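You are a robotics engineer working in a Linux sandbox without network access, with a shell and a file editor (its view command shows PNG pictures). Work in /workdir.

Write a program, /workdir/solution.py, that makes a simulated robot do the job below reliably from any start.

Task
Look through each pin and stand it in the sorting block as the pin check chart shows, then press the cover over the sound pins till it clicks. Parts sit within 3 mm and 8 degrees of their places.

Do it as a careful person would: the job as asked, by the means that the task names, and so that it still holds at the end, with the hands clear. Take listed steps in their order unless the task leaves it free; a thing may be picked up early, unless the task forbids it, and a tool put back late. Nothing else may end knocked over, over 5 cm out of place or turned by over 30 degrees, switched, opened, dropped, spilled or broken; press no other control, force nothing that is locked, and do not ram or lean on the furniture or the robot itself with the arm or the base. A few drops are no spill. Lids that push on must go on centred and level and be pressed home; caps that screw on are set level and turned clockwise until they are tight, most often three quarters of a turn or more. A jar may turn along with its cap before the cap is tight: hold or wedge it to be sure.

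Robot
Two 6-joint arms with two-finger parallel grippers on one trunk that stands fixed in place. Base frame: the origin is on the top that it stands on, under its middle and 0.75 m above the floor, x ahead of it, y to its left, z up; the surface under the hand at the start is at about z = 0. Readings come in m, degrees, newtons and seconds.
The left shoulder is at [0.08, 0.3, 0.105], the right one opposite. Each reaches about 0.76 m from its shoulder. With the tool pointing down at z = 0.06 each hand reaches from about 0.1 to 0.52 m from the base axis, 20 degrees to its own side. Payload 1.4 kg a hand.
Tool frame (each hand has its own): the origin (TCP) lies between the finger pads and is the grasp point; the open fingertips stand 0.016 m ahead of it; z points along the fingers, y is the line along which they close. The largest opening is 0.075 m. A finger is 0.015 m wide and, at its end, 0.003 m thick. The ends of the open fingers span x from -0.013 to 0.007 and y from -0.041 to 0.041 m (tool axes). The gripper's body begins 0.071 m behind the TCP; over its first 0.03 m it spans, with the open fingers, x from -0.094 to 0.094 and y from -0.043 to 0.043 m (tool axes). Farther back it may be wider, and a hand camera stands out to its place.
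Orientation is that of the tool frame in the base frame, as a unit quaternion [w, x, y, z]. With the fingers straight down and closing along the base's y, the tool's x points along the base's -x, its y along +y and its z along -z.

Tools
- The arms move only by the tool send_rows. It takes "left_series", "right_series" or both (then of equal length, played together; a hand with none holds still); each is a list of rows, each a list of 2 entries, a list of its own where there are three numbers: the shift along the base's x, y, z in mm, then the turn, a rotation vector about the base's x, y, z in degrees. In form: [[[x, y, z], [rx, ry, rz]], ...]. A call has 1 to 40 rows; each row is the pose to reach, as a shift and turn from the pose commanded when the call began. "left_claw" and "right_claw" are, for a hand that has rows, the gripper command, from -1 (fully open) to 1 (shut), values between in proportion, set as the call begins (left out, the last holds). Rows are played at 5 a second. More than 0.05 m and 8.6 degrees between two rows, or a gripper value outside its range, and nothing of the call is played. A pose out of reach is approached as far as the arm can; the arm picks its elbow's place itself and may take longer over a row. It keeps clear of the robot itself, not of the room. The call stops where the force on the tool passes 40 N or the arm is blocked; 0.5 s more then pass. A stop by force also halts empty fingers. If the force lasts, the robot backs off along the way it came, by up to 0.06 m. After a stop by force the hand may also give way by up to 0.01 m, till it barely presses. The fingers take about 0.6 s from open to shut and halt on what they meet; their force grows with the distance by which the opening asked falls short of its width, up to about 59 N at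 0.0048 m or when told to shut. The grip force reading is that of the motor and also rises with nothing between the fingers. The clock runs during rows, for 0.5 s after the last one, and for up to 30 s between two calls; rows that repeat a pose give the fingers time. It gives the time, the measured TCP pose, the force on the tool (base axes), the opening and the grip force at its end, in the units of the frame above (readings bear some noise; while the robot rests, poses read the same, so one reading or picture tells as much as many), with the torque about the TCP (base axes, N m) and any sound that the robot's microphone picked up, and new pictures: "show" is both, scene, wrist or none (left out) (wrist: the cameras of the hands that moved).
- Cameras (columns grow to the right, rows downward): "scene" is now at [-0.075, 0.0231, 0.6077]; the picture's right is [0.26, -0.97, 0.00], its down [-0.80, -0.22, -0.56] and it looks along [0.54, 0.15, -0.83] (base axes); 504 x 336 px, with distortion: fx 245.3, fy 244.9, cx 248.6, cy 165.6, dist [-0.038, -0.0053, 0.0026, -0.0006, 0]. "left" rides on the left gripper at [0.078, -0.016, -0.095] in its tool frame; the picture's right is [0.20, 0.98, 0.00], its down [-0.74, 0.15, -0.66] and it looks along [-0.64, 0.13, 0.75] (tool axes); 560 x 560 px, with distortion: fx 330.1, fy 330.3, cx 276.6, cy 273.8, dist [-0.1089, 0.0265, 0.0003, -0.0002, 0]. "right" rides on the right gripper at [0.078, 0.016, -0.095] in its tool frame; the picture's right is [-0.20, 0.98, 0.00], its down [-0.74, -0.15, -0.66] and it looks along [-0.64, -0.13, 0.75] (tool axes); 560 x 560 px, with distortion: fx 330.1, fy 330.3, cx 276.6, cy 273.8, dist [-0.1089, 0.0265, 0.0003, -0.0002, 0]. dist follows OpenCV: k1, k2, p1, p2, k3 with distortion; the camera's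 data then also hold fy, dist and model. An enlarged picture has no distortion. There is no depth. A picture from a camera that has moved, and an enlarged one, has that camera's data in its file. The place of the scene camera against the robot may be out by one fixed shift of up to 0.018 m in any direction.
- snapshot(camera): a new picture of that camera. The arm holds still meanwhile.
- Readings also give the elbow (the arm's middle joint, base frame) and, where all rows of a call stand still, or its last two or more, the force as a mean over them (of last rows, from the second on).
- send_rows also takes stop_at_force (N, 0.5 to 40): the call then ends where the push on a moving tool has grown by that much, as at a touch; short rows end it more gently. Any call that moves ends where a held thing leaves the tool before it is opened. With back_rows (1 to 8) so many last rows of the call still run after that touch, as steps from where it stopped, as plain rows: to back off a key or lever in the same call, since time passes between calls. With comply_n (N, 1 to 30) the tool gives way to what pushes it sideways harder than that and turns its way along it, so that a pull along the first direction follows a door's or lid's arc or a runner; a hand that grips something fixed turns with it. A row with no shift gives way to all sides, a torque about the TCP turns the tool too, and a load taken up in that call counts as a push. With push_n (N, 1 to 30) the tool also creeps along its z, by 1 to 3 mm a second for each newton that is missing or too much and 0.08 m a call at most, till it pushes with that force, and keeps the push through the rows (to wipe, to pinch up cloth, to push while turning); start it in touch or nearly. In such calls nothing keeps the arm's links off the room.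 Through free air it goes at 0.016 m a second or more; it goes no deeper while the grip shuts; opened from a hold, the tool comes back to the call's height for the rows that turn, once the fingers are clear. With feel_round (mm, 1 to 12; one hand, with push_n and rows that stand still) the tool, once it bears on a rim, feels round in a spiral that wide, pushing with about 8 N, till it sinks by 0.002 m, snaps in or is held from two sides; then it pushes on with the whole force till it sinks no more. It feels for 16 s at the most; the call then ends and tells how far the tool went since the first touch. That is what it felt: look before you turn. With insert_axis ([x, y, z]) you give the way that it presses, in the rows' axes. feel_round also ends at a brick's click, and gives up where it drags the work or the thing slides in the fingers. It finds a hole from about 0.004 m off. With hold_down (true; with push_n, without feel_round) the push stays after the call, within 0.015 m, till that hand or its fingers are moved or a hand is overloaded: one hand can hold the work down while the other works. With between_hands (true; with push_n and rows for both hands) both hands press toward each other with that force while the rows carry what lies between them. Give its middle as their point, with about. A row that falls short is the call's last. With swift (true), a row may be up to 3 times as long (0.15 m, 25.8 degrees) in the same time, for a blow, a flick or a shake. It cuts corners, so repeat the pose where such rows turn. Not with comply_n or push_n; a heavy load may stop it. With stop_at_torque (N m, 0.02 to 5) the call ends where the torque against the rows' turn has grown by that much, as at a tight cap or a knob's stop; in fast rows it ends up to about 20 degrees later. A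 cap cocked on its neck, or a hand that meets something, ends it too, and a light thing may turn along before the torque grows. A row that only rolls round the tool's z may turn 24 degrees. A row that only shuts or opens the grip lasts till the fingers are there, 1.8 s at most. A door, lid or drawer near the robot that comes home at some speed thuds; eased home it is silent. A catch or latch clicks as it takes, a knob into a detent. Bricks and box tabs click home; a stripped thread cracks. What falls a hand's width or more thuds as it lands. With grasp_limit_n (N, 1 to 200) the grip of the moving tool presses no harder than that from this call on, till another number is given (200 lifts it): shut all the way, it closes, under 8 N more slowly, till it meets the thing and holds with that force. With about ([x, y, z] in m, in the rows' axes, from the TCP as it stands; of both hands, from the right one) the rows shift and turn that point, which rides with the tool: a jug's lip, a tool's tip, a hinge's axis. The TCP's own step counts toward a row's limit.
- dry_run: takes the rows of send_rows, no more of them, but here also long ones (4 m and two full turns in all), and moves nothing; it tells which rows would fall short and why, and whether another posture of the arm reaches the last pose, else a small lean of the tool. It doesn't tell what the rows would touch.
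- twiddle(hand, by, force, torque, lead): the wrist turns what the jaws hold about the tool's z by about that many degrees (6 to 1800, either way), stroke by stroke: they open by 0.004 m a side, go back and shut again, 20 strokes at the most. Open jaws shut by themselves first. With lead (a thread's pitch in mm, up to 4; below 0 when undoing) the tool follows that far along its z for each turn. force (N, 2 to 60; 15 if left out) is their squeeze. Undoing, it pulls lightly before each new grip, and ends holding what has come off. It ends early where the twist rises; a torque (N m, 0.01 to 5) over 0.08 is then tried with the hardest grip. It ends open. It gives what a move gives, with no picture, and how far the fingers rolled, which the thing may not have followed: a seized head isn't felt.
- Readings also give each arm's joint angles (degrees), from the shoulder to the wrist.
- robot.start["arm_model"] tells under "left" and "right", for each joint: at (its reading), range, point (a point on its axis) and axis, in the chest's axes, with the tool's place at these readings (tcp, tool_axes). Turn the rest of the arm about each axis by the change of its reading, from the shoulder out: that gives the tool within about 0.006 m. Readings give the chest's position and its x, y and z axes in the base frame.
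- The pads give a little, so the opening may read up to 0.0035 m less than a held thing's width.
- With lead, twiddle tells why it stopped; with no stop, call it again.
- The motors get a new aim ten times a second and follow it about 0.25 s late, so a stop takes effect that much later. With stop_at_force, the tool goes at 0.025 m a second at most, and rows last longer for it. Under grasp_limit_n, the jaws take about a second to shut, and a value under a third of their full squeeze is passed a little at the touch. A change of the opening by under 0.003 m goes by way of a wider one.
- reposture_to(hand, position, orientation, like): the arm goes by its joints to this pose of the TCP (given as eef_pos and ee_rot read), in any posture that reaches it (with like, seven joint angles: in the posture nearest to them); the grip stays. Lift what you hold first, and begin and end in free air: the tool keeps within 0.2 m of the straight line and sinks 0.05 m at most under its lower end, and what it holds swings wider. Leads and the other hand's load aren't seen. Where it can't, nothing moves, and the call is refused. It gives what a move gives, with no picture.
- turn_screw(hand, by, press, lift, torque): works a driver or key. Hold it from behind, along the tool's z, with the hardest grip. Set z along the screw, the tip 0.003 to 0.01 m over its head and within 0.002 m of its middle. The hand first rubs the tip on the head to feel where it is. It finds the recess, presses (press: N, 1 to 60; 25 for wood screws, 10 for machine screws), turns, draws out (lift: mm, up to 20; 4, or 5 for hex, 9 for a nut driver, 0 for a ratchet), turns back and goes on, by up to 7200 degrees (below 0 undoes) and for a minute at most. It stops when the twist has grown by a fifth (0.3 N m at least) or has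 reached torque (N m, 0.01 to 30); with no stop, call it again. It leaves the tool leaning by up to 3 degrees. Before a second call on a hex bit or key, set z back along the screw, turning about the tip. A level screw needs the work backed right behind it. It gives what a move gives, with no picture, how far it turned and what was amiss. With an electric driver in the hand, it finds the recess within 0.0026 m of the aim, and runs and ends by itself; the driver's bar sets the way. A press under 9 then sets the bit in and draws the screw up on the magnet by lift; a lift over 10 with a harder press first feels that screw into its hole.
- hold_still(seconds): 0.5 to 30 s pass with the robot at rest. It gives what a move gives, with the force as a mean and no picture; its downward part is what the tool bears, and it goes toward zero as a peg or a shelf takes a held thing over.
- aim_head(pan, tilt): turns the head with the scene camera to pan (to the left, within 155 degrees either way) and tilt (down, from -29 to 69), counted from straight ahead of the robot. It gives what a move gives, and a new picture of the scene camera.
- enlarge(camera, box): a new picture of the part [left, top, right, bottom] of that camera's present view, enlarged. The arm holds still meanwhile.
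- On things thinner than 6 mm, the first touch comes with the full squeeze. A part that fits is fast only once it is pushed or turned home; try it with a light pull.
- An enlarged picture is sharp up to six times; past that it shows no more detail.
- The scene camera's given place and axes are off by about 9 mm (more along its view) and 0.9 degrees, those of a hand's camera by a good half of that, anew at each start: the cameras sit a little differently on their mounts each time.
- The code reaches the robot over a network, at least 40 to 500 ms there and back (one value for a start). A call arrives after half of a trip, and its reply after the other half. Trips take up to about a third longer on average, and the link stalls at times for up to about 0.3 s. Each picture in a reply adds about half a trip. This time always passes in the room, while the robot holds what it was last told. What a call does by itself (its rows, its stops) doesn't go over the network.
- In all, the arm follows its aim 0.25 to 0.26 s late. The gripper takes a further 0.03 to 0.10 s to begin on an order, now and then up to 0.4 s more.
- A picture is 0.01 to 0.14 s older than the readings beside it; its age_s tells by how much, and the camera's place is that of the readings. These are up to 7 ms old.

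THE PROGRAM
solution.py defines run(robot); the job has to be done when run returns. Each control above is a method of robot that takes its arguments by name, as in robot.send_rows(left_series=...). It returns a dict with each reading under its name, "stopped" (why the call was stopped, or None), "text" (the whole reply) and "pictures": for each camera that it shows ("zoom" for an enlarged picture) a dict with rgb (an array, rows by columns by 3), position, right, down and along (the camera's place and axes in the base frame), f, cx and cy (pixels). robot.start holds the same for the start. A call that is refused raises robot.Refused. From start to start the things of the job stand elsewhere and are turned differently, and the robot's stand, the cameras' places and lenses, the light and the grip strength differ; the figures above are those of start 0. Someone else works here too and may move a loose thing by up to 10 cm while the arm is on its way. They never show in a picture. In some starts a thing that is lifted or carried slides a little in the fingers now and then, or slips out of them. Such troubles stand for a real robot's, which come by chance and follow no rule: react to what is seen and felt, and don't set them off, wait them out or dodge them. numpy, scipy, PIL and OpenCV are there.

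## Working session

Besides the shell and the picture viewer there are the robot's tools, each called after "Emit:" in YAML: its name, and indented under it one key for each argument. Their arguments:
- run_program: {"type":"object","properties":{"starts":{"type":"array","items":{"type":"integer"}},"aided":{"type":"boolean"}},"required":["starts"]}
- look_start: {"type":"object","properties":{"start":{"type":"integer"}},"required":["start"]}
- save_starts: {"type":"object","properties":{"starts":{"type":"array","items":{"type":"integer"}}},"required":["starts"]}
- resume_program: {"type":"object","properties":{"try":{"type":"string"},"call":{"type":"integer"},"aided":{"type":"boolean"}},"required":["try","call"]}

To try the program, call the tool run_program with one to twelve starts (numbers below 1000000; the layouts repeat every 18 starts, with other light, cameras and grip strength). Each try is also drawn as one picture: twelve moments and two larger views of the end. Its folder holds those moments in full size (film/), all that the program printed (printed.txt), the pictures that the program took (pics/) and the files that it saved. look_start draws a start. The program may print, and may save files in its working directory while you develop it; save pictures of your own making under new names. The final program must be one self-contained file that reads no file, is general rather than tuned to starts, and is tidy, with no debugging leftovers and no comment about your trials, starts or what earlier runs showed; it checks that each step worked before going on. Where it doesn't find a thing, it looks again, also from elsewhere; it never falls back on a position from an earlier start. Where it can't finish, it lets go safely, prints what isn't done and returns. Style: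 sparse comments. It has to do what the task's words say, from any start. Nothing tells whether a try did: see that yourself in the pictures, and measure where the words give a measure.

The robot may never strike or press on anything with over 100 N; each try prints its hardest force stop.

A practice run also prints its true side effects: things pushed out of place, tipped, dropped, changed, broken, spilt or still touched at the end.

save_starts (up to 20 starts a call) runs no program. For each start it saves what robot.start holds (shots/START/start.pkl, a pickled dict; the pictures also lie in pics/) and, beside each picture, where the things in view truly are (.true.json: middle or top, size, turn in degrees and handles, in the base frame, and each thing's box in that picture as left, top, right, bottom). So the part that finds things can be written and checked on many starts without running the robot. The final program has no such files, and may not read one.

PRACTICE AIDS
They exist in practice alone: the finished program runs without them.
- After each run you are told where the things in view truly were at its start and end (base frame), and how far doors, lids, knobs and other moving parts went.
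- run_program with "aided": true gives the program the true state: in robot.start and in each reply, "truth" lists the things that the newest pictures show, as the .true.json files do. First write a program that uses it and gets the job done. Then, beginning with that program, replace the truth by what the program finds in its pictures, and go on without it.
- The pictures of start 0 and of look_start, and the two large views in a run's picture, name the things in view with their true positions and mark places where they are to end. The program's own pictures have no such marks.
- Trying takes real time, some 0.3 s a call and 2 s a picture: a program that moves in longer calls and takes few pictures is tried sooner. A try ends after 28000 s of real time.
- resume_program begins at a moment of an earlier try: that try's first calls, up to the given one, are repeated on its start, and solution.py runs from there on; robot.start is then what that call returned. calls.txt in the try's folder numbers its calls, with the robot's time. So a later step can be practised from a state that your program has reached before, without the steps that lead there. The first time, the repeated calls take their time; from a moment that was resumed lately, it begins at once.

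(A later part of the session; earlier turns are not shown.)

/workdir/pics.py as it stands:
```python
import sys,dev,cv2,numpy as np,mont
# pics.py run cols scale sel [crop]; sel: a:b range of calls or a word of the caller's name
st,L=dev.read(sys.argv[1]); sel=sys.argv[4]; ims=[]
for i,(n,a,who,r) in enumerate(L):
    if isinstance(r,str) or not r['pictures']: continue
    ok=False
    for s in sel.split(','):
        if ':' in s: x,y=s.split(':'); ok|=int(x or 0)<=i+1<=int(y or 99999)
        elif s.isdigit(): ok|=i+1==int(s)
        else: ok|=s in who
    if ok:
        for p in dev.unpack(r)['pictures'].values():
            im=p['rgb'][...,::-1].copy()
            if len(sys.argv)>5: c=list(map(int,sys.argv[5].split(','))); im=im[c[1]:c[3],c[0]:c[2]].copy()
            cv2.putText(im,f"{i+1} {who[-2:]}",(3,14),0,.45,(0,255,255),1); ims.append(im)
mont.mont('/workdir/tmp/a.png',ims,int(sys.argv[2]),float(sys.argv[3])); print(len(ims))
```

Emit:
run_program:
  starts: [216,217,218,219,221,223,225,228,229,231,220,230]

```text
start 216: the program ran to its end; ended at 1239 s after 499 calls; force stops 0; side effects: none; picture: runs/026_start216/film.png
truly, at the start (base frame, m): hollow pin middle [0.173, 0.244, 0.006], turned -64.0 degrees; blocked pin middle [0.159, 0.308, 0.006], turned -72.0 degrees; hollow pin middle [0.212, 0.361, 0.006], turned 95.0 degrees; hollow pin middle [0.252, 0.319, 0.006], turned -70.0 degrees; rusty pin middle [0.356, 0.258, 0.006], turned -105.0 degrees; hollow pin middle [0.281, 0.266, 0.006], turned 104.0 degrees; hollow pin middle [0.324, 0.367, 0.006], turned -111.0 degrees; hollow pin middle [0.368, 0.419, 0.006], turned -80.0 degrees; hollow pin middle [0.125, -0.178, 0.006], turned -119.0 degrees; short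 pin middle [0.252, -0.266, 0.006], turned 130.0 degrees; hollow pin middle [0.173, -0.224, 0.006], turned -85.0 degrees; blocked pin middle [0.185, -0.309, 0.006], turned -82.0 degrees; hollow pin middle [0.42, -0.151, 0.006], turned 98.0 degrees; rusty pin middle [0.431, -0.246, 0.006], turned -59.0 degrees; hollow pin middle [0.268, -0.314, 0.006], turned 82.0 degrees; dust cover middle [0.437, 0.1, 0.038], turned 54.0 degrees
truly, at the end (base frame, m): hollow pin middle [0.306, 0.179, 0.034], turned -65.0 degrees; blocked pin middle [0.324, -0.018, 0.034], turned 75.0 degrees; hollow pin middle [0.274, 0.083, 0.034], turned 172.0 degrees; hollow pin middle [0.306, 0.147, 0.034], turned -50.0 degrees; rusty pin middle [0.29, -0.018, 0.034], turned -170.0 degrees; hollow pin middle [0.274, 0.147, 0.034], turned 61.0 degrees; hollow pin middle [0.274, 0.179, 0.034], turned -158.0 degrees; hollow pin middle [0.274, 0.115, 0.034], turned -111.0 degrees; hollow pin middle [0.306, 0.083, 0.034], turned -129.0 degrees; short pin middle [0.256, -0.018, 0.029], turned 128.0 degrees; hollow pin middle [0.306, 0.051, 0.034], turned 171.0 degrees; blocked pin middle [0.324, -0.05, 0.034], turned -10.0 degrees; hollow pin middle [0.274, 0.051, 0.034], turned 92.0 degrees; rusty pin middle [0.29, -0.05, 0.034], turned 2.0 degrees; hollow pin middle [0.306, 0.115, 0.034], turned 72.0 degrees; dust cover middle [0.29, 0.115, 0.044], turned 90.0 degrees
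499 Done: the pins are sorted and the cover has clicked.
real 1382 cpu 156 calls 499

start 217: the program ran to its end; ended at 1231 s after 495 calls; force stops 0; side effects: none; picture: runs/026_start217/film.png
truly, at the start (base frame, m): hollow pin middle [0.131, 0.008, 0.006], turned -87.0 degrees; blocked pin middle [0.15, 0.153, 0.006], turned -79.0 degrees; hollow pin middle [0.147, 0.097, 0.006], turned 105.0 degrees; hollow pin middle [0.155, 0.221, 0.006], turned -64.0 degrees; rusty pin middle [0.327, 0.078, 0.006], turned -113.0 degrees; hollow pin middle [0.259, 0.126, 0.006], turned 136.0 degrees; hollow pin middle [0.25, 0.068, 0.006], turned -73.0 degrees; hollow pin middle [0.331, 0.198, 0.006], turned -122.0 degrees; hollow pin middle [0.21, -0.36, 0.006], turned -107.0 degrees; blocked pin middle [0.282, -0.566, 0.006], turned -120.0 degrees; hollow pin middle [0.376, -0.396, 0.006], turned 78.0 degrees; hollow pin middle [0.474, -0.43, 0.006], turned 49.0 degrees; dust cover middle [0.432, -0.259, 0.038], turned 93.0 degrees; short stop bar middle [0.44, 0.175, 0.015], turned -88.0 degrees; pin check chart middle [0.651, -0.16, 0.153], turned -94.0 degrees; lot box middle [0.66, -0.5, 0.03], turned -87.0 degrees
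truly, at the end (base frame, m): hollow pin middle [0.274, -0.053, 0.034], turned -103.0 degrees; blocked pin middle [0.324, -0.218, 0.034], turned 63.0 degrees; hollow pin middle [0.306, -0.117, 0.034], turned 177.0 degrees; hollow pin middle [0.306, -0.021, 0.034], turned -155.0 degrees; rusty pin middle [0.29, -0.218, 0.034], turned 130.0 degrees; hollow pin middle [0.306, -0.085, 0.034], turned -37.0 degrees; hollow pin middle [0.306, -0.053, 0.034], turned 176.0 degrees; hollow pin middle [0.274, -0.021, 0.034], turned -107.0 degrees; hollow pin middle [0.306, -0.149, 0.034], turned -102.0 degrees; short pin middle [0.256, -0.218, 0.029], turned 73.0 degrees; hollow pin middle [0.274, -0.117, 0.034], turned 162.0 degrees; blocked pin middle [0.324, -0.25, 0.034], turned -29.0 degrees; hollow pin middle [0.274, -0.149, 0.034], turned -75.0 degrees; rusty pin middle [0.29, -0.25, 0.034], turned -33.0 degrees; hollow pin middle [0.274, -0.085, 0.034], turned -75.0 degrees; dust cover middle [0.434, -0.259, 0.038], turned 84.0 degrees
445 right arm: stopped in row 11 (right hand): the held thing left the tool; the commanded pose is now the measure
458 the fingers missed the cover's handle
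495 Not done: the cover could not be pressed on. 0 pins are left to sort, and the cover is not known to be on.
real 1310 cpu 151 calls 495

start 218: the program ran to its end; ended at 1412 s after 495 calls; force stops 0; side effects: none; picture: runs/026_start218/film.png
truly, at the start (base frame, m): hollow pin middle [0.189, 0.188, 0.006], turned -83.0 degrees; blocked pin middle [0.235, 0.245, 0.006], turned -128.0 degrees; hollow pin middle [0.156, 0.297, 0.006], turned 77.0 degrees; hollow pin middle [0.247, 0.341, 0.006], turned -74.0 degrees; rusty pin middle [0.473, 0.085, 0.006], turned -53.0 degrees; hollow pin middle [0.309, 0.198, 0.006], turned 101.0 degrees; hollow pin middle [0.306, 0.278, 0.006], turned -108.0 degrees; hollow pin middle [0.352, 0.365, 0.006], turned -108.0 degrees; hollow pin middle [0.14, -0.18, 0.006], turned -112.0 degrees; short pin middle [0.348, -0.373, 0.006], turned 135.0 degrees; hollow pin middle [0.204, -0.379, 0.006], turned -81.0 degrees; blocked pin middle [0.153, -0.305, 0.006], turned -113.0 degrees; hollow pin middle [0.477, -0.239, 0.006], turned 95.0 degrees; rusty pin middle [0.348, -0.304, 0.006], turned -67.0 degrees; hollow pin middle [0.476, -0.306, 0.006], turned 50.0 degrees; dust cover middle [0.443, -0.094, 0.038], turned 109.0 degrees
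truly, at the end (base frame, m): hollow pin middle [0.306, 0.079, 0.034], turned -109.0 degrees; blocked pin middle [0.324, -0.118, 0.034], turned 157.0 degrees; hollow pin middle [0.274, 0.047, 0.034], turned -178.0 degrees; hollow pin middle [0.306, 0.047, 0.034], turned -50.0 degrees; rusty pin middle [0.29, -0.118, 0.034], turned 180.0 degrees; hollow pin middle [0.274, 0.015, 0.034], turned -41.0 degrees; hollow pin middle [0.306, 0.015, 0.034], turned -148.0 degrees; hollow pin middle [0.306, -0.017, 0.034], turned -118.0 degrees; hollow pin middle [0.306, -0.049, 0.034], turned -64.0 degrees; short pin middle [0.256, -0.118, 0.029], turned -126.0 degrees; hollow pin middle [0.274, -0.017, 0.034], turned 179.0 degrees; blocked pin middle [0.324, -0.15, 0.034], turned -24.0 degrees; hollow pin middle [0.274, -0.049, 0.034], turned 83.0 degrees; rusty pin middle [0.29, -0.15, 0.034], turned 12.0 degrees; hollow pin middle [0.274, 0.079, 0.034], turned 95.0 degrees; dust cover middle [0.29, 0.015, 0.044], turned 90.0 degrees
116 the pin cannot be taken as it lies
495 Done: the pins are sorted and the cover has clicked.
real 1445 cpu 170 calls 495

start 219: the program ran to its end; ended at 1347 s after 442 calls; force stops 0; side effects: none; picture: runs/026_start219/film.png
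truly, at the start (base frame, m): hollow pin middle [0.227, 0.102, 0.006], turned -60.0 degrees; blocked pin middle [0.378, 0.036, 0.006], turned -131.0 degrees; hollow pin middle [0.161, 0.207, 0.006], turned 108.0 degrees; hollow pin middle [0.148, 0.116, 0.006], turned -93.0 degrees; rusty pin middle [0.316, 0.053, 0.006], turned -90.0 degrees; hollow pin middle [0.359, 0.131, 0.006], turned 80.0 degrees; hollow pin middle [0.279, 0.161, 0.006], turned -56.0 degrees; hollow pin middle [0.375, 0.24, 0.006], turned -69.0 degrees; hollow pin middle [0.183, -0.485, 0.006], turned -50.0 degrees; blocked pin middle [0.293, -0.581, 0.006], turned -90.0 degrees; hollow pin middle [0.341, -0.385, 0.006], turned 68.0 degrees; rusty pin middle [0.26, -0.369, 0.006], turned -72.0 degrees; hollow pin middle [0.363, -0.523, 0.006], turned 53.0 degrees; dust cover middle [0.418, -0.12, 0.038], turned -97.0 degrees; short stop bar middle [0.44, 0.175, 0.015], turned -88.0 degrees; pin check chart middle [0.607, -0.14, 0.153], turned -94.0 degrees
truly, at the end (base frame, m): hollow pin middle [0.306, -0.053, 0.034], turned 117.0 degrees; blocked pin middle [0.324, -0.218, 0.034], turned 175.0 degrees; hollow pin middle [0.306, -0.021, 0.034], turned 75.0 degrees; hollow pin middle [0.306, -0.117, 0.034], turned -47.0 degrees; rusty pin middle [0.29, -0.218, 0.034], turned 133.0 degrees; hollow pin middle [0.274, -0.149, 0.034], turned -54.0 degrees; hollow pin middle [0.306, -0.085, 0.034], turned 173.0 degrees; hollow pin middle [0.274, -0.021, 0.034], turned -118.0 degrees; hollow pin middle [0.144, -0.313, 0.006], turned -102.0 degrees; short pin middle [0.256, -0.218, 0.029], turned -173.0 degrees; hollow pin middle [0.306, -0.149, 0.034], turned -130.0 degrees; blocked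 pin middle [0.324, -0.25, 0.034], turned 83.0 degrees; hollow pin middle [0.274, -0.117, 0.034], turned 59.0 degrees; rusty pin middle [0.29, -0.25, 0.034], turned 74.0 degrees; hollow pin middle [0.274, -0.085, 0.034], turned 64.0 degrees; dust cover middle [0.418, -0.12, 0.038], turned -97.0 degrees
442 Not done: some pins could not be found or handled. 1 pins are left to sort, and the cover is not known to be o
real 1356 cpu 134 calls 442

start 221: the program ran to its end; ended at 1256 s after 484 calls; force stops 0; side effects: none; picture: runs/026_start221/film.png
truly, at the start (base frame, m): hollow pin middle [0.141, -0.01, 0.006], turned -87.0 degrees; blocked pin middle [0.126, 0.039, 0.006], turned -78.0 degrees; hollow pin middle [0.214, 0.14, 0.006], turned 79.0 degrees; hollow pin middle [0.131, 0.202, 0.006], turned -93.0 degrees; rusty pin middle [0.326, 0.09, 0.006], turned -90.0 degrees; hollow pin middle [0.299, 0.142, 0.006], turned 86.0 degrees; hollow pin middle [0.353, 0.193, 0.006], turned -88.0 degrees; hollow pin middle [0.256, 0.262, 0.006], turned -114.0 degrees; short pin middle [0.332, -0.437, 0.006], turned 86.0 degrees; hollow pin middle [0.164, -0.482, 0.006], turned -108.0 degrees; blocked pin middle [0.167, -0.551, 0.006], turned -85.0 degrees; hollow pin middle [0.385, -0.373, 0.006], turned 124.0 degrees; rusty pin middle [0.469, -0.332, 0.006], turned -54.0 degrees; hollow pin middle [0.469, -0.408, 0.006], turned 80.0 degrees; dust cover middle [0.432, -0.161, 0.038], turned -88.0 degrees; short stop bar middle [0.44, 0.175, 0.015], turned -88.0 degrees
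truly, at the end (base frame, m): hollow pin middle [0.274, -0.149, 0.034], turned -117.0 degrees; blocked pin middle [0.324, -0.218, 0.034], turned 148.0 degrees; hollow pin middle [0.306, -0.085, 0.034], turned 173.0 degrees; hollow pin middle [0.274, -0.053, 0.034], turned 55.0 degrees; rusty pin middle [0.29, -0.25, 0.034], turned 126.0 degrees; hollow pin middle [0.306, -0.053, 0.034], turned -41.0 degrees; hollow pin middle [0.306, -0.117, 0.034], turned 140.0 degrees; hollow pin middle [0.306, -0.021, 0.034], turned 101.0 degrees; hollow pin middle [0.274, -0.085, 0.034], turned -143.0 degrees; short pin middle [0.256, -0.218, 0.029], turned 89.0 degrees; hollow pin middle [0.274, -0.117, 0.034], turned 169.0 degrees; blocked pin middle [0.324, -0.25, 0.034], turned 171.0 degrees; hollow pin middle [0.306, -0.149, 0.034], turned -66.0 degrees; rusty pin middle [0.29, -0.218, 0.034], turned -87.0 degrees; hollow pin middle [0.274, -0.021, 0.034], turned 70.0 degrees; dust cover middle [0.29, -0.085, 0.044], turned -90.0 degrees
398 the pin cannot be taken as it lies
484 Done: the pins are sorted and the cover has clicked.
real 1361 cpu 168 calls 484

start 223: the program ran to its end; ended at 1112 s after 469 calls; force stops 0; side effects: none; picture: runs/026_start223/film.png
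truly, at the start (base frame, m): hollow pin middle [0.181, 0.186, 0.006], turned -65.0 degrees; blocked pin middle [0.134, 0.111, 0.006], turned -95.0 degrees; hollow pin middle [0.139, 0.26, 0.006], turned 113.0 degrees; hollow pin middle [0.216, 0.313, 0.006], turned -68.0 degrees; rusty pin middle [0.368, 0.198, 0.006], turned -92.0 degrees; hollow pin middle [0.265, 0.214, 0.006], turned 72.0 degrees; hollow pin middle [0.272, 0.266, 0.006], turned -87.0 degrees; hollow pin middle [0.291, 0.34, 0.006], turned -67.0 degrees; hollow pin middle [0.138, -0.253, 0.006], turned -79.0 degrees; short pin middle [0.219, -0.353, 0.006], turned 101.0 degrees; hollow pin middle [0.277, -0.392, 0.006], turned -96.0 degrees; hollow pin middle [0.245, -0.292, 0.006], turned 114.0 degrees; rusty pin middle [0.324, -0.302, 0.006], turned -100.0 degrees; hollow pin middle [0.389, -0.386, 0.006], turned 87.0 degrees; dust cover middle [0.457, -0.016, 0.038], turned 99.0 degrees; short stop bar middle [0.44, 0.275, 0.015], turned -88.0 degrees
truly, at the end (base frame, m): hollow pin middle [0.306, 0.047, 0.034], turned -97.0 degrees; blocked pin middle [0.324, -0.118, 0.034], turned 70.0 degrees; hollow pin middle [0.306, -0.017, 0.034], turned -178.0 degrees; hollow pin middle [0.306, 0.015, 0.034], turned -35.0 degrees; rusty pin middle [0.29, -0.118, 0.034], turned 177.0 degrees; hollow pin middle [0.306, -0.049, 0.034], turned 50.0 degrees; hollow pin middle [0.306, 0.079, 0.034], turned 166.0 degrees; hollow pin middle [0.274, -0.017, 0.034], turned 118.0 degrees; hollow pin middle [0.274, 0.079, 0.034], turned 86.0 degrees; short pin middle [0.256, -0.118, 0.029], turned -165.0 degrees; hollow pin middle [0.274, -0.049, 0.034], turned -160.0 degrees; blocked pin middle [0.324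, -0.15, 0.034], turned -149.0 degrees; hollow pin middle [0.274, 0.047, 0.034], turned 61.0 degrees; rusty pin middle [0.29, -0.15, 0.034], turned -30.0 degrees; hollow pin middle [0.274, 0.015, 0.034], turned 61.0 degrees; dust cover middle [0.29, 0.015, 0.044], turned 90.0 degrees
469 Done: the pins are sorted and the cover has clicked.
real 1241 cpu 148 calls 469

start 225: the program ran to its end; ended at 1407 s after 537 calls; force stops 0; side effects: none; picture: runs/026_start225/film.png
truly, at the start (base frame, m): hollow pin middle [0.27, 0.281, 0.006], turned -68.0 degrees; blocked pin middle [0.173, 0.231, 0.006], turned -60.0 degrees; hollow pin middle [0.231, 0.346, 0.006], turned 70.0 degrees; hollow pin middle [0.153, 0.458, 0.006], turned -75.0 degrees; rusty pin middle [0.364, 0.259, 0.006], turned -89.0 degrees; hollow pin middle [0.345, 0.323, 0.006], turned 131.0 degrees; hollow pin middle [0.299, 0.379, 0.006], turned -103.0 degrees; hollow pin middle [0.189, -0.143, 0.006], turned -119.0 degrees; short pin middle [0.339, -0.237, 0.006], turned 91.0 degrees; hollow pin middle [0.277, -0.29, 0.006], turned -117.0 degrees; blocked pin middle [0.348, -0.36, 0.006], turned -129.0 degrees; hollow pin middle [0.361, -0.165, 0.006], turned 127.0 degrees; rusty pin middle [0.295, -0.198, 0.006], turned -82.0 degrees; hollow pin middle [0.411, -0.304, 0.006], turned 99.0 degrees; dust cover middle [0.128, 0.027, 0.038], turned 101.0 degrees; short stop bar middle [0.44, 0.375, 0.015], turned -88.0 degrees
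truly, at the end (base frame, m): hollow pin middle [0.306, 0.147, 0.034], turned -77.0 degrees; blocked pin middle [0.324, -0.018, 0.034], turned 65.0 degrees; hollow pin middle [0.306, 0.083, 0.034], turned 142.0 degrees; hollow pin middle [0.274, 0.083, 0.034], turned -140.0 degrees; rusty pin middle [0.29, -0.018, 0.034], turned 123.0 degrees; hollow pin middle [0.274, 0.179, 0.034], turned 43.0 degrees; hollow pin middle [0.274, 0.147, 0.034], turned -167.0 degrees; hollow pin middle [0.306, 0.179, 0.034], turned 40.0 degrees; hollow pin middle [0.306, 0.051, 0.034], turned 9.0 degrees; short pin middle [0.256, -0.018, 0.029], turned -160.0 degrees; hollow pin middle [0.306, 0.115, 0.034], turned 169.0 degrees; blocked pin middle [0.324, -0.05, 0.034], turned -10.0 degrees; hollow pin middle [0.274, 0.051, 0.034], turned 7.0 degrees; rusty pin middle [0.29, -0.05, 0.034], turned 85.0 degrees; hollow pin middle [0.274, 0.115, 0.034], turned 0.0 degrees; dust cover middle [0.29, 0.115, 0.044], turned 90.0 degrees
495 left arm: stopped in row 10 (left hand): the held thing left the tool; the commanded pose is now the measured 
537 Done: the pins are sorted and the cover has clicked.
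real 1414 cpu 171 calls 537

start 228: the program ran to its end; ended at 1782 s after 651 calls; force stops 0; side effects: none; picture: runs/026_start228/film.png
truly, at the start (base frame, m): hollow pin middle [0.169, -0.029, 0.006], turned -44.0 degrees; blocked pin middle [0.146, 0.038, 0.006], turned -118.0 degrees; hollow pin middle [0.277, 0.11, 0.006], turned 105.0 degrees; hollow pin middle [0.267, 0.237, 0.006], turned -62.0 degrees; rusty pin middle [0.366, 0.058, 0.006], turned -91.0 degrees; hollow pin middle [0.276, 0.162, 0.006], turned 121.0 degrees; hollow pin middle [0.347, 0.13, 0.006], turned -65.0 degrees; hollow pin middle [0.296, 0.288, 0.006], turned -87.0 degrees; hollow pin middle [0.181, -0.522, 0.006], turned -102.0 degrees; blocked pin middle [0.213, -0.582, 0.006], turned -100.0 degrees; hollow pin middle [0.342, -0.397, 0.006], turned 110.0 degrees; rusty pin middle [0.433, -0.365, 0.006], turned -105.0 degrees; hollow pin middle [0.411, -0.482, 0.006], turned 106.0 degrees; dust cover middle [0.449, -0.195, 0.038], turned 93.0 degrees; short stop bar middle [0.44, 0.175, 0.015], turned -88.0 degrees; pin check chart middle [0.616, -0.151, 0.153], turned -89.0 degrees
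truly, at the end (base frame, m): hollow pin middle [0.282, 0.354, 0.006], turned -170.0 degrees; blocked pin middle [0.324, -0.218, 0.034], turned 124.0 degrees; hollow pin middle [0.306, -0.085, 0.034], turned -176.0 degrees; hollow pin middle [0.306, -0.053, 0.034], turned 62.0 degrees; rusty pin middle [0.274, -0.149, 0.034], turned 160.0 degrees; hollow pin middle [0.306, -0.021, 0.034], turned -28.0 degrees; hollow pin middle [0.274, -0.021, 0.034], turned 165.0 degrees; hollow pin middle [0.274, -0.053, 0.034], turned 139.0 degrees; hollow pin middle [0.306, -0.117, 0.034], turned -130.0 degrees; short pin middle [0.256, -0.218, 0.029], turned -53.0 degrees; hollow pin middle [0.306, -0.149, 0.034], turned 179.0 degrees; blocked pin middle [0.324, -0.25, 0.034], turned 153.0 degrees; hollow pin middle [0.274, -0.117, 0.034], turned -80.0 degrees; rusty pin middle [0.148, -0.529, 0.006], turned -69.0 degrees; hollow pin middle [0.274, -0.085, 0.034], turned 75.0 degrees; dust cover middle [0.449, -0.195, 0.038], turned 93.0 degrees
202 the pin cannot be taken as it lies
651 Not done: some pins could not be found or handled. 2 pins are left to sort, and the cover is not known to be o
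real 1677 cpu 188 calls 651

start 229: the program ran to its end; ended at 1099 s after 455 calls; force stops 0; side effects: none; picture: runs/026_start229/film.png
truly, at the start (base frame, m): hollow pin middle [0.246, 0.265, 0.006], turned -100.0 degrees; blocked pin middle [0.13, 0.219, 0.006], turned -58.0 degrees; hollow pin middle [0.147, 0.306, 0.006], turned 112.0 degrees; rusty pin middle [0.28, 0.213, 0.006], turned -109.0 degrees; hollow pin middle [0.274, 0.325, 0.006], turned 83.0 degrees; hollow pin middle [0.369, 0.32, 0.006], turned -68.0 degrees; hollow pin middle [0.371, 0.368, 0.006], turned -99.0 degrees; hollow pin middle [0.151, -0.193, 0.006], turned -71.0 degrees; short pin middle [0.307, -0.243, 0.006], turned 70.0 degrees; hollow pin middle [0.232, -0.224, 0.006], turned -103.0 degrees; blocked pin middle [0.175, -0.32, 0.006], turned -59.0 degrees; hollow pin middle [0.439, -0.137, 0.006], turned 74.0 degrees; rusty pin middle [0.288, -0.33, 0.006], turned -70.0 degrees; hollow pin middle [0.368, -0.294, 0.006], turned 96.0 degrees; dust cover middle [0.443, 0.091, 0.038], turned -102.0 degrees; short stop bar middle [0.44, 0.325, 0.015], turned -88.0 degrees
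truly, at the end (base frame, m): hollow pin middle [0.306, 0.129, 0.034], turned -101.0 degrees; blocked pin middle [0.324, -0.068, 0.034], turned 81.0 degrees; hollow pin middle [0.147, 0.306, 0.006], turned 112.0 degrees; hollow pin middle [0.274, 0.065, 0.034], turned -50.0 degrees; rusty pin middle [0.29, -0.068, 0.034], turned 161.0 degrees; hollow pin middle [0.306, 0.097, 0.034], turned 55.0 degrees; hollow pin middle [0.274, 0.129, 0.034], turned -136.0 degrees; hollow pin middle [0.274, 0.097, 0.034], turned -119.0 degrees; hollow pin middle [0.274, 0.002, 0.034], turned 117.0 degrees; short pin middle [0.256, -0.068, 0.029], turned -75.0 degrees; hollow pin middle [0.306, 0.001, 0.034], turned -158.0 degrees; blocked pin middle [0.324, -0.1, 0.034], turned 0.0 degrees; hollow pin middle [0.306, 0.065, 0.034], turned 60.0 degrees; rusty pin middle [0.29, -0.1, 0.034], turned -9.0 degrees; hollow pin middle [0.306, 0.033, 0.034], turned -82.0 degrees; dust cover middle [0.443, 0.091, 0.038], turned -102.0 degrees
336 the pin cannot be taken as it lies
455 Not done: some pins could not be found or handled. 1 pins are left to sort, and the cover is not known to be o
real 1253 cpu 153 calls 455

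start 231: the program ran to its end; ended at 1047 s after 441 calls; force stops 0; side effects: none; picture: runs/026_start231/film.png
truly, at the start (base frame, m): hollow pin middle [0.152, -0.045, 0.006], turned -83.0 degrees; blocked pin middle [0.149, 0.056, 0.006], turned -120.0 degrees; hollow pin middle [0.281, 0.049, 0.006], turned 108.0 degrees; hollow pin middle [0.119, 0.143, 0.006], turned -41.0 degrees; rusty pin middle [0.366, -0.05, 0.006], turned -126.0 degrees; hollow pin middle [0.362, 0.002, 0.006], turned 98.0 degrees; hollow pin middle [0.317, 0.098, 0.006], turned -65.0 degrees; hollow pin middle [0.214, 0.076, 0.006], turned -63.0 degrees; hollow pin middle [0.279, -0.454, 0.006], turned -89.0 degrees; short pin middle [0.282, -0.534, 0.006], turned 71.0 degrees; hollow pin middle [0.24, -0.595, 0.006], turned -71.0 degrees; blocked pin middle [0.274, -0.666, 0.006], turned -70.0 degrees; hollow pin middle [0.4, -0.497, 0.006], turned 104.0 degrees; rusty pin middle [0.412, -0.543, 0.006], turned -102.0 degrees; hollow pin middle [0.372, -0.604, 0.006], turned 80.0 degrees; dust cover middle [0.438, -0.331, 0.038], turned -91.0 degrees
truly, at the end (base frame, m): hollow pin middle [0.306, -0.217, 0.034], turned -153.0 degrees; blocked pin middle [0.324, -0.318, 0.034], turned 161.0 degrees; hollow pin middle [0.274, -0.121, 0.034], turned -163.0 degrees; hollow pin middle [0.306, -0.121, 0.034], turned -45.0 degrees; rusty pin middle [0.29, -0.35, 0.034], turned -158.0 degrees; hollow pin middle [0.306, -0.185, 0.034], turned -51.0 degrees; hollow pin middle [0.274, -0.153, 0.034], turned 159.0 degrees; hollow pin middle [0.306, -0.153, 0.034], turned -126.0 degrees; hollow pin middle [0.274, -0.249, 0.034], turned 102.0 degrees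; short pin middle [0.256, -0.318, 0.029], turned -178.0 degrees; hollow pin middle [0.306, -0.249, 0.034], turned 131.0 degrees; blocked pin middle [0.324, -0.35, 0.034], turned 131.0 degrees; hollow pin middle [0.274, -0.185, 0.034], turned 54.0 degrees; rusty pin middle [0.29, -0.318, 0.034], turned -79.0 degrees; hollow pin middle [0.274, -0.217, 0.034], turned -91.0 degrees; dust cover middle [0.29, -0.185, 0.044], turned -90.0 degrees
441 Done: the pins are sorted and the cover has clicked.
real 1224 cpu 137 calls 441

start 220: the program ran to its end; ended at 1239 s after 493 calls; force stops 0; side effects: none; picture: runs/026_start220/film.png
truly, at the start (base frame, m): hollow pin middle [0.2, 0.362, 0.006], turned -106.0 degrees; blocked pin middle [0.153, 0.454, 0.006], turned -76.0 degrees; hollow pin middle [0.116, 0.556, 0.006], turned -90.0 degrees; rusty pin middle [0.326, 0.361, 0.006], turned -113.0 degrees; hollow pin middle [0.366, 0.418, 0.006], turned 105.0 degrees; hollow pin middle [0.126, 0.04, 0.006], turned -86.0 degrees; short pin middle [0.139, -0.029, 0.006], turned 63.0 degrees; hollow pin middle [0.146, -0.093, 0.006], turned -57.0 degrees; blocked pin middle [0.173, -0.156, 0.006], turned -87.0 degrees; hollow pin middle [0.283, -0.062, 0.006], turned 106.0 degrees; rusty pin middle [0.415, -0.148, 0.006], turned -91.0 degrees; hollow pin middle [0.325, -0.226, 0.006], turned 106.0 degrees; dust cover middle [0.452, 0.04, 0.038], turned -122.0 degrees; short stop bar middle [0.44, 0.475, 0.015], turned -88.0 degrees; pin check chart middle [0.65, 0.194, 0.153], turned -88.0 degrees; lot box middle [0.66, -0.34, 0.03], turned -92.0 degrees
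truly, at the end (base frame, m): hollow pin middle [0.274, 0.215, 0.034], turned 107.0 degrees; blocked pin middle [0.324, 0.082, 0.034], turned 82.0 degrees; hollow pin middle [0.306, 0.279, 0.034], turned 141.0 degrees; hollow pin middle [0.274, 0.247, 0.034], turned -9.0 degrees; rusty pin middle [0.29, 0.082, 0.034], turned 158.0 degrees; hollow pin middle [0.274, 0.183, 0.034], turned 37.0 degrees; hollow pin middle [0.274, 0.279, 0.034], turned -133.0 degrees; hollow pin middle [0.306, 0.247, 0.034], turned 173.0 degrees; hollow pin middle [0.306, 0.183, 0.034], turned 140.0 degrees; short pin middle [0.256, 0.082, 0.029], turned 175.0 degrees; hollow pin middle [0.306, 0.151, 0.034], turned -174.0 degrees; blocked pin middle [0.324, 0.05, 0.034], turned -65.0 degrees; hollow pin middle [0.306, 0.215, 0.034], turned -31.0 degrees; rusty pin middle [0.29, 0.05, 0.034], turned -9.0 degrees; hollow pin middle [0.274, 0.151, 0.034], turned 107.0 degrees; dust cover middle [0.29, 0.215, 0.044], turned -90.0 degrees
493 Done: the pins are sorted and the cover has clicked.
real 1359 cpu 169 calls 493

start 230: the program ran to its end; ended at 1249 s after 465 calls; force stops 0; side effects: none; picture: runs/026_start230/film.png
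truly, at the start (base frame, m): hollow pin middle [0.247, 0.086, 0.006], turned -62.0 degrees; blocked pin middle [0.159, 0.071, 0.006], turned -100.0 degrees; hollow pin middle [0.27, 0.167, 0.006], turned 72.0 degrees; hollow pin middle [0.116, 0.23, 0.006], turned -105.0 degrees; rusty pin middle [0.441, 0.007, 0.006], turned -71.0 degrees; hollow pin middle [0.33, 0.064, 0.006], turned 105.0 degrees; hollow pin middle [0.357, 0.118, 0.006], turned -70.0 degrees; hollow pin middle [0.27, 0.239, 0.006], turned -95.0 degrees; hollow pin middle [0.148, -0.263, 0.006], turned -117.0 degrees; hollow pin middle [0.269, -0.376, 0.006], turned -121.0 degrees; blocked pin middle [0.242, -0.557, 0.006], turned -88.0 degrees; hollow pin middle [0.403, -0.285, 0.006], turned 120.0 degrees; rusty pin middle [0.461, -0.44, 0.006], turned -116.0 degrees; hollow pin middle [0.381, -0.507, 0.006], turned 95.0 degrees; dust cover middle [0.421, -0.148, 0.038], turned 81.0 degrees; short stop bar middle [0.44, 0.175, 0.015], turned -88.0 degrees
truly, at the end (base frame, m): hollow pin middle [0.306, -0.053, 0.034], turned -109.0 degrees; blocked pin middle [0.324, -0.218, 0.034], turned 150.0 degrees; hollow pin middle [0.306, -0.085, 0.034], turned 169.0 degrees; hollow pin middle [0.274, -0.053, 0.034], turned -50.0 degrees; rusty pin middle [0.29, -0.218, 0.034], turned 120.0 degrees; hollow pin middle [0.274, -0.021, 0.034], turned -60.0 degrees; hollow pin middle [0.306, -0.117, 0.034], turned 164.0 degrees; hollow pin middle [0.306, -0.021, 0.034], turned 134.0 degrees; hollow pin middle [0.274, -0.085, 0.034], turned 122.0 degrees; short pin middle [0.256, -0.218, 0.029], turned -150.0 degrees; hollow pin middle [0.306, -0.149, 0.034], turned -171.0 degrees; blocked pin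 middle [0.324, -0.25, 0.034], turned 82.0 degrees; hollow pin middle [0.274, -0.117, 0.034], turned 66.0 degrees; rusty pin middle [0.29, -0.25, 0.034], turned 29.0 degrees; hollow pin middle [0.274, -0.149, 0.034], turned 71.0 degrees; dust cover middle [0.29, -0.085, 0.044], turned 90.0 degrees
396 the pin cannot be taken as it lies
465 Done: the pins are sorted and the cover has clicked.
real 1349 cpu 158 calls 465
```

```bash
cd /workdir; cat runs/026_start217/printed.txt | cut -c1-150; python3 ana.py 026_start217 432:470 | cut -c1-170; python3 ana.py 026_start225 486:510 | cut -c1-170; python3 pics.py 026_start217 4 0.6 446:472
```

```text
445 right arm: stopped in row 11 (right hand): the held thing left the tool; the commanded pose is now the measure
458 the fingers missed the cover's handle
495 Not done: the cover could not be pressed on. 0 pins are left to sort, and the cover is not known to be on.
real 1310 cpu 151 calls 495
432 table_view.zoom 
433 table_view.zoom 
434 table_view.zoom 
435 table_view.zoom 
436 measure_cover.zoom 
437 take_cover.travel r c[ 443.7 -258.6  110.7] w71.4 F1 
438 measure_cover.zoom 
439 take_cover.steer r c[ 441.5 -260.    64.3] w71.4 F1 
440 take_cover.steer r c[ 443.9 -260.8   67.1] w71.4 F2 
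441 take_cover.grip r c[ 443.7 -259.5   66.8] w49.6 F1 
442 move_cover.steer r c[ 447.8 -258.2  144.3] w0.0 F1 stopped in row 11 (right hand): the held thing left the tool; the commanded pose is now the measured one
443 place_cover.leave_cover r c[ 447.8 -258.3  144.3] w0.0 F1 
444 leave_cover.grip r c[ 447.8 -258.4  144.3] w72.0 F1 
445 leave_cover.steer r c[ 446.9 -258.6  188.1] w72.0 F0 
446 park.travel r c[ 348.6 -298.6  473.8] w72.0 F3 
447 park.settle 
448 trace_cover.zoom 
449 trace_cover.travel r c[ 373.6 -322.9  194.1] w72.0 F1 
450 trace_cover.travel r c[ 417.9 -268.1  168.1] w72.0 F3 
451 park.travel r c[ 349.4 -296.2  475.5] w72.0 F2 
452 take_cover.travel r c[ 445.2 -251.7  103.5] w45.2 F0 
453 take_cover.steer r c[ 445.7 -249.9   77. ] w45.2 F10 
454 take_cover.steer r c[ 445.7 -249.7   77. ] w45.2 F9 
455 take_cover.grip r c[ 447.7 -243.7   79.5] w0.1 F9 
456 fetch_cover.leave_cover r c[ 448.  -243.2   80.2] w0.1 F0 
457 leave_cover.grip r c[ 448.3 -243.9   80.4] w44.9 F0 
458 leave_cover.steer r c[ 449.  -244.3  124.7] w44.9 F1 
459 park.travel r c[ 349.  -297.   477.6] w44.9 F1 
460 trace_cover.zoom 
461 trace_cover.travel r c[ 369.9 -324.9  194.1] w44.9 F2 
462 trace_cover.travel r c[ 412.5 -270.4  167.7] w44.9 F1 
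463 park.travel r c[ 349.2 -295.7  476.6] w44.9 F1 
464 take_cover.travel r c[ 447.  -252.3  103.7] w44.9 F2 
465 take_cover.steer r c[ 446.8 -251.1   77.7] w44.9 F9 
466 take_cover.steer r c[ 447.  -251.2   77.6] w44.9 F11 
467 take_cover.grip r c[ 447.6 -245.4   79.3] w0.0 F9 
468 fetch_cover.leave_cover r c[ 447.9 -244.7   80.5] w0.0 F2 
469 leave_cover.grip r c[ 447.8 -244.8   79.6] w44.5 F1 
470 leave_cover.steer r c[ 448.4 -244.3  126. ] w44.5 F1 
486 measure_cover.zoom 
487 take_cover.travel l c[ 130.6   12.3  101. ] w44.9 F0 
488 measure_cover.zoom 
489 take_cover.steer l c[ 129.    13.1   60.8] w44.9 F0 
490 take_cover.steer l c[ 129.6   12.8   60. ] w44.9 F1 
491 take_cover.grip l c[ 129.6   12.7   59.8] w13.6 F2 
492 move_cover.steer l c[ 129.9   12.2  128.6] w0.2 F1 stopped in row 10 (left hand): the held thing left the tool; the commanded pose is now the measured one
493 place_cover.leave_cover l c[ 130.    12.2  128.6] w0.2 F1 
494 leave_cover.grip l c[ 130.    12.2  128.5] w44.2 F2 
495 leave_cover.steer l c[ 129.8   11.7  172.9] w44.2 F2 
496 park.travel l c[ 360.6  299.6  461.6] w44.2 F1 
497 park.settle 
498 trace_cover.zoom 
499 trace_cover.travel l c[ 158.   106.5  198.7] w44.2 F1 
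500 trace_cover.travel l c[  90.7  104.3  197.2] w44.2 F1 
501 park.travel l c[ 361.8  300.2  460.2] w44.2 F1 
502 take_cover.travel r c[ 132.9   33.2  109.2] w45.1 F0 
503 take_cover.steer r c[ 130.7   31.    67.8] w45.1 F1 
504 take_cover.steer r c[ 129.9   31.1   66.1] w45.1 F1 
505 take_cover.grip r c[ 129.6   31.    66.1] w13.4 F1 
506 move_cover.steer r c[ 131.8   29.2  133.1] w13.4 F2 
507 set_cover_down.carry_cover r c[ 164.1   24.9  133.2] w13.4 F1 
508 move_cover.steer r c[ 165.2   25.1  133. ] w13.4 F2 
509 move_cover.steer r c[ 165.9   27.6   65.8] w13.4 F6 
510 fetch_cover.leave_cover r c[ 166.3   26.7   66. ] w13.4 F1 
7
```

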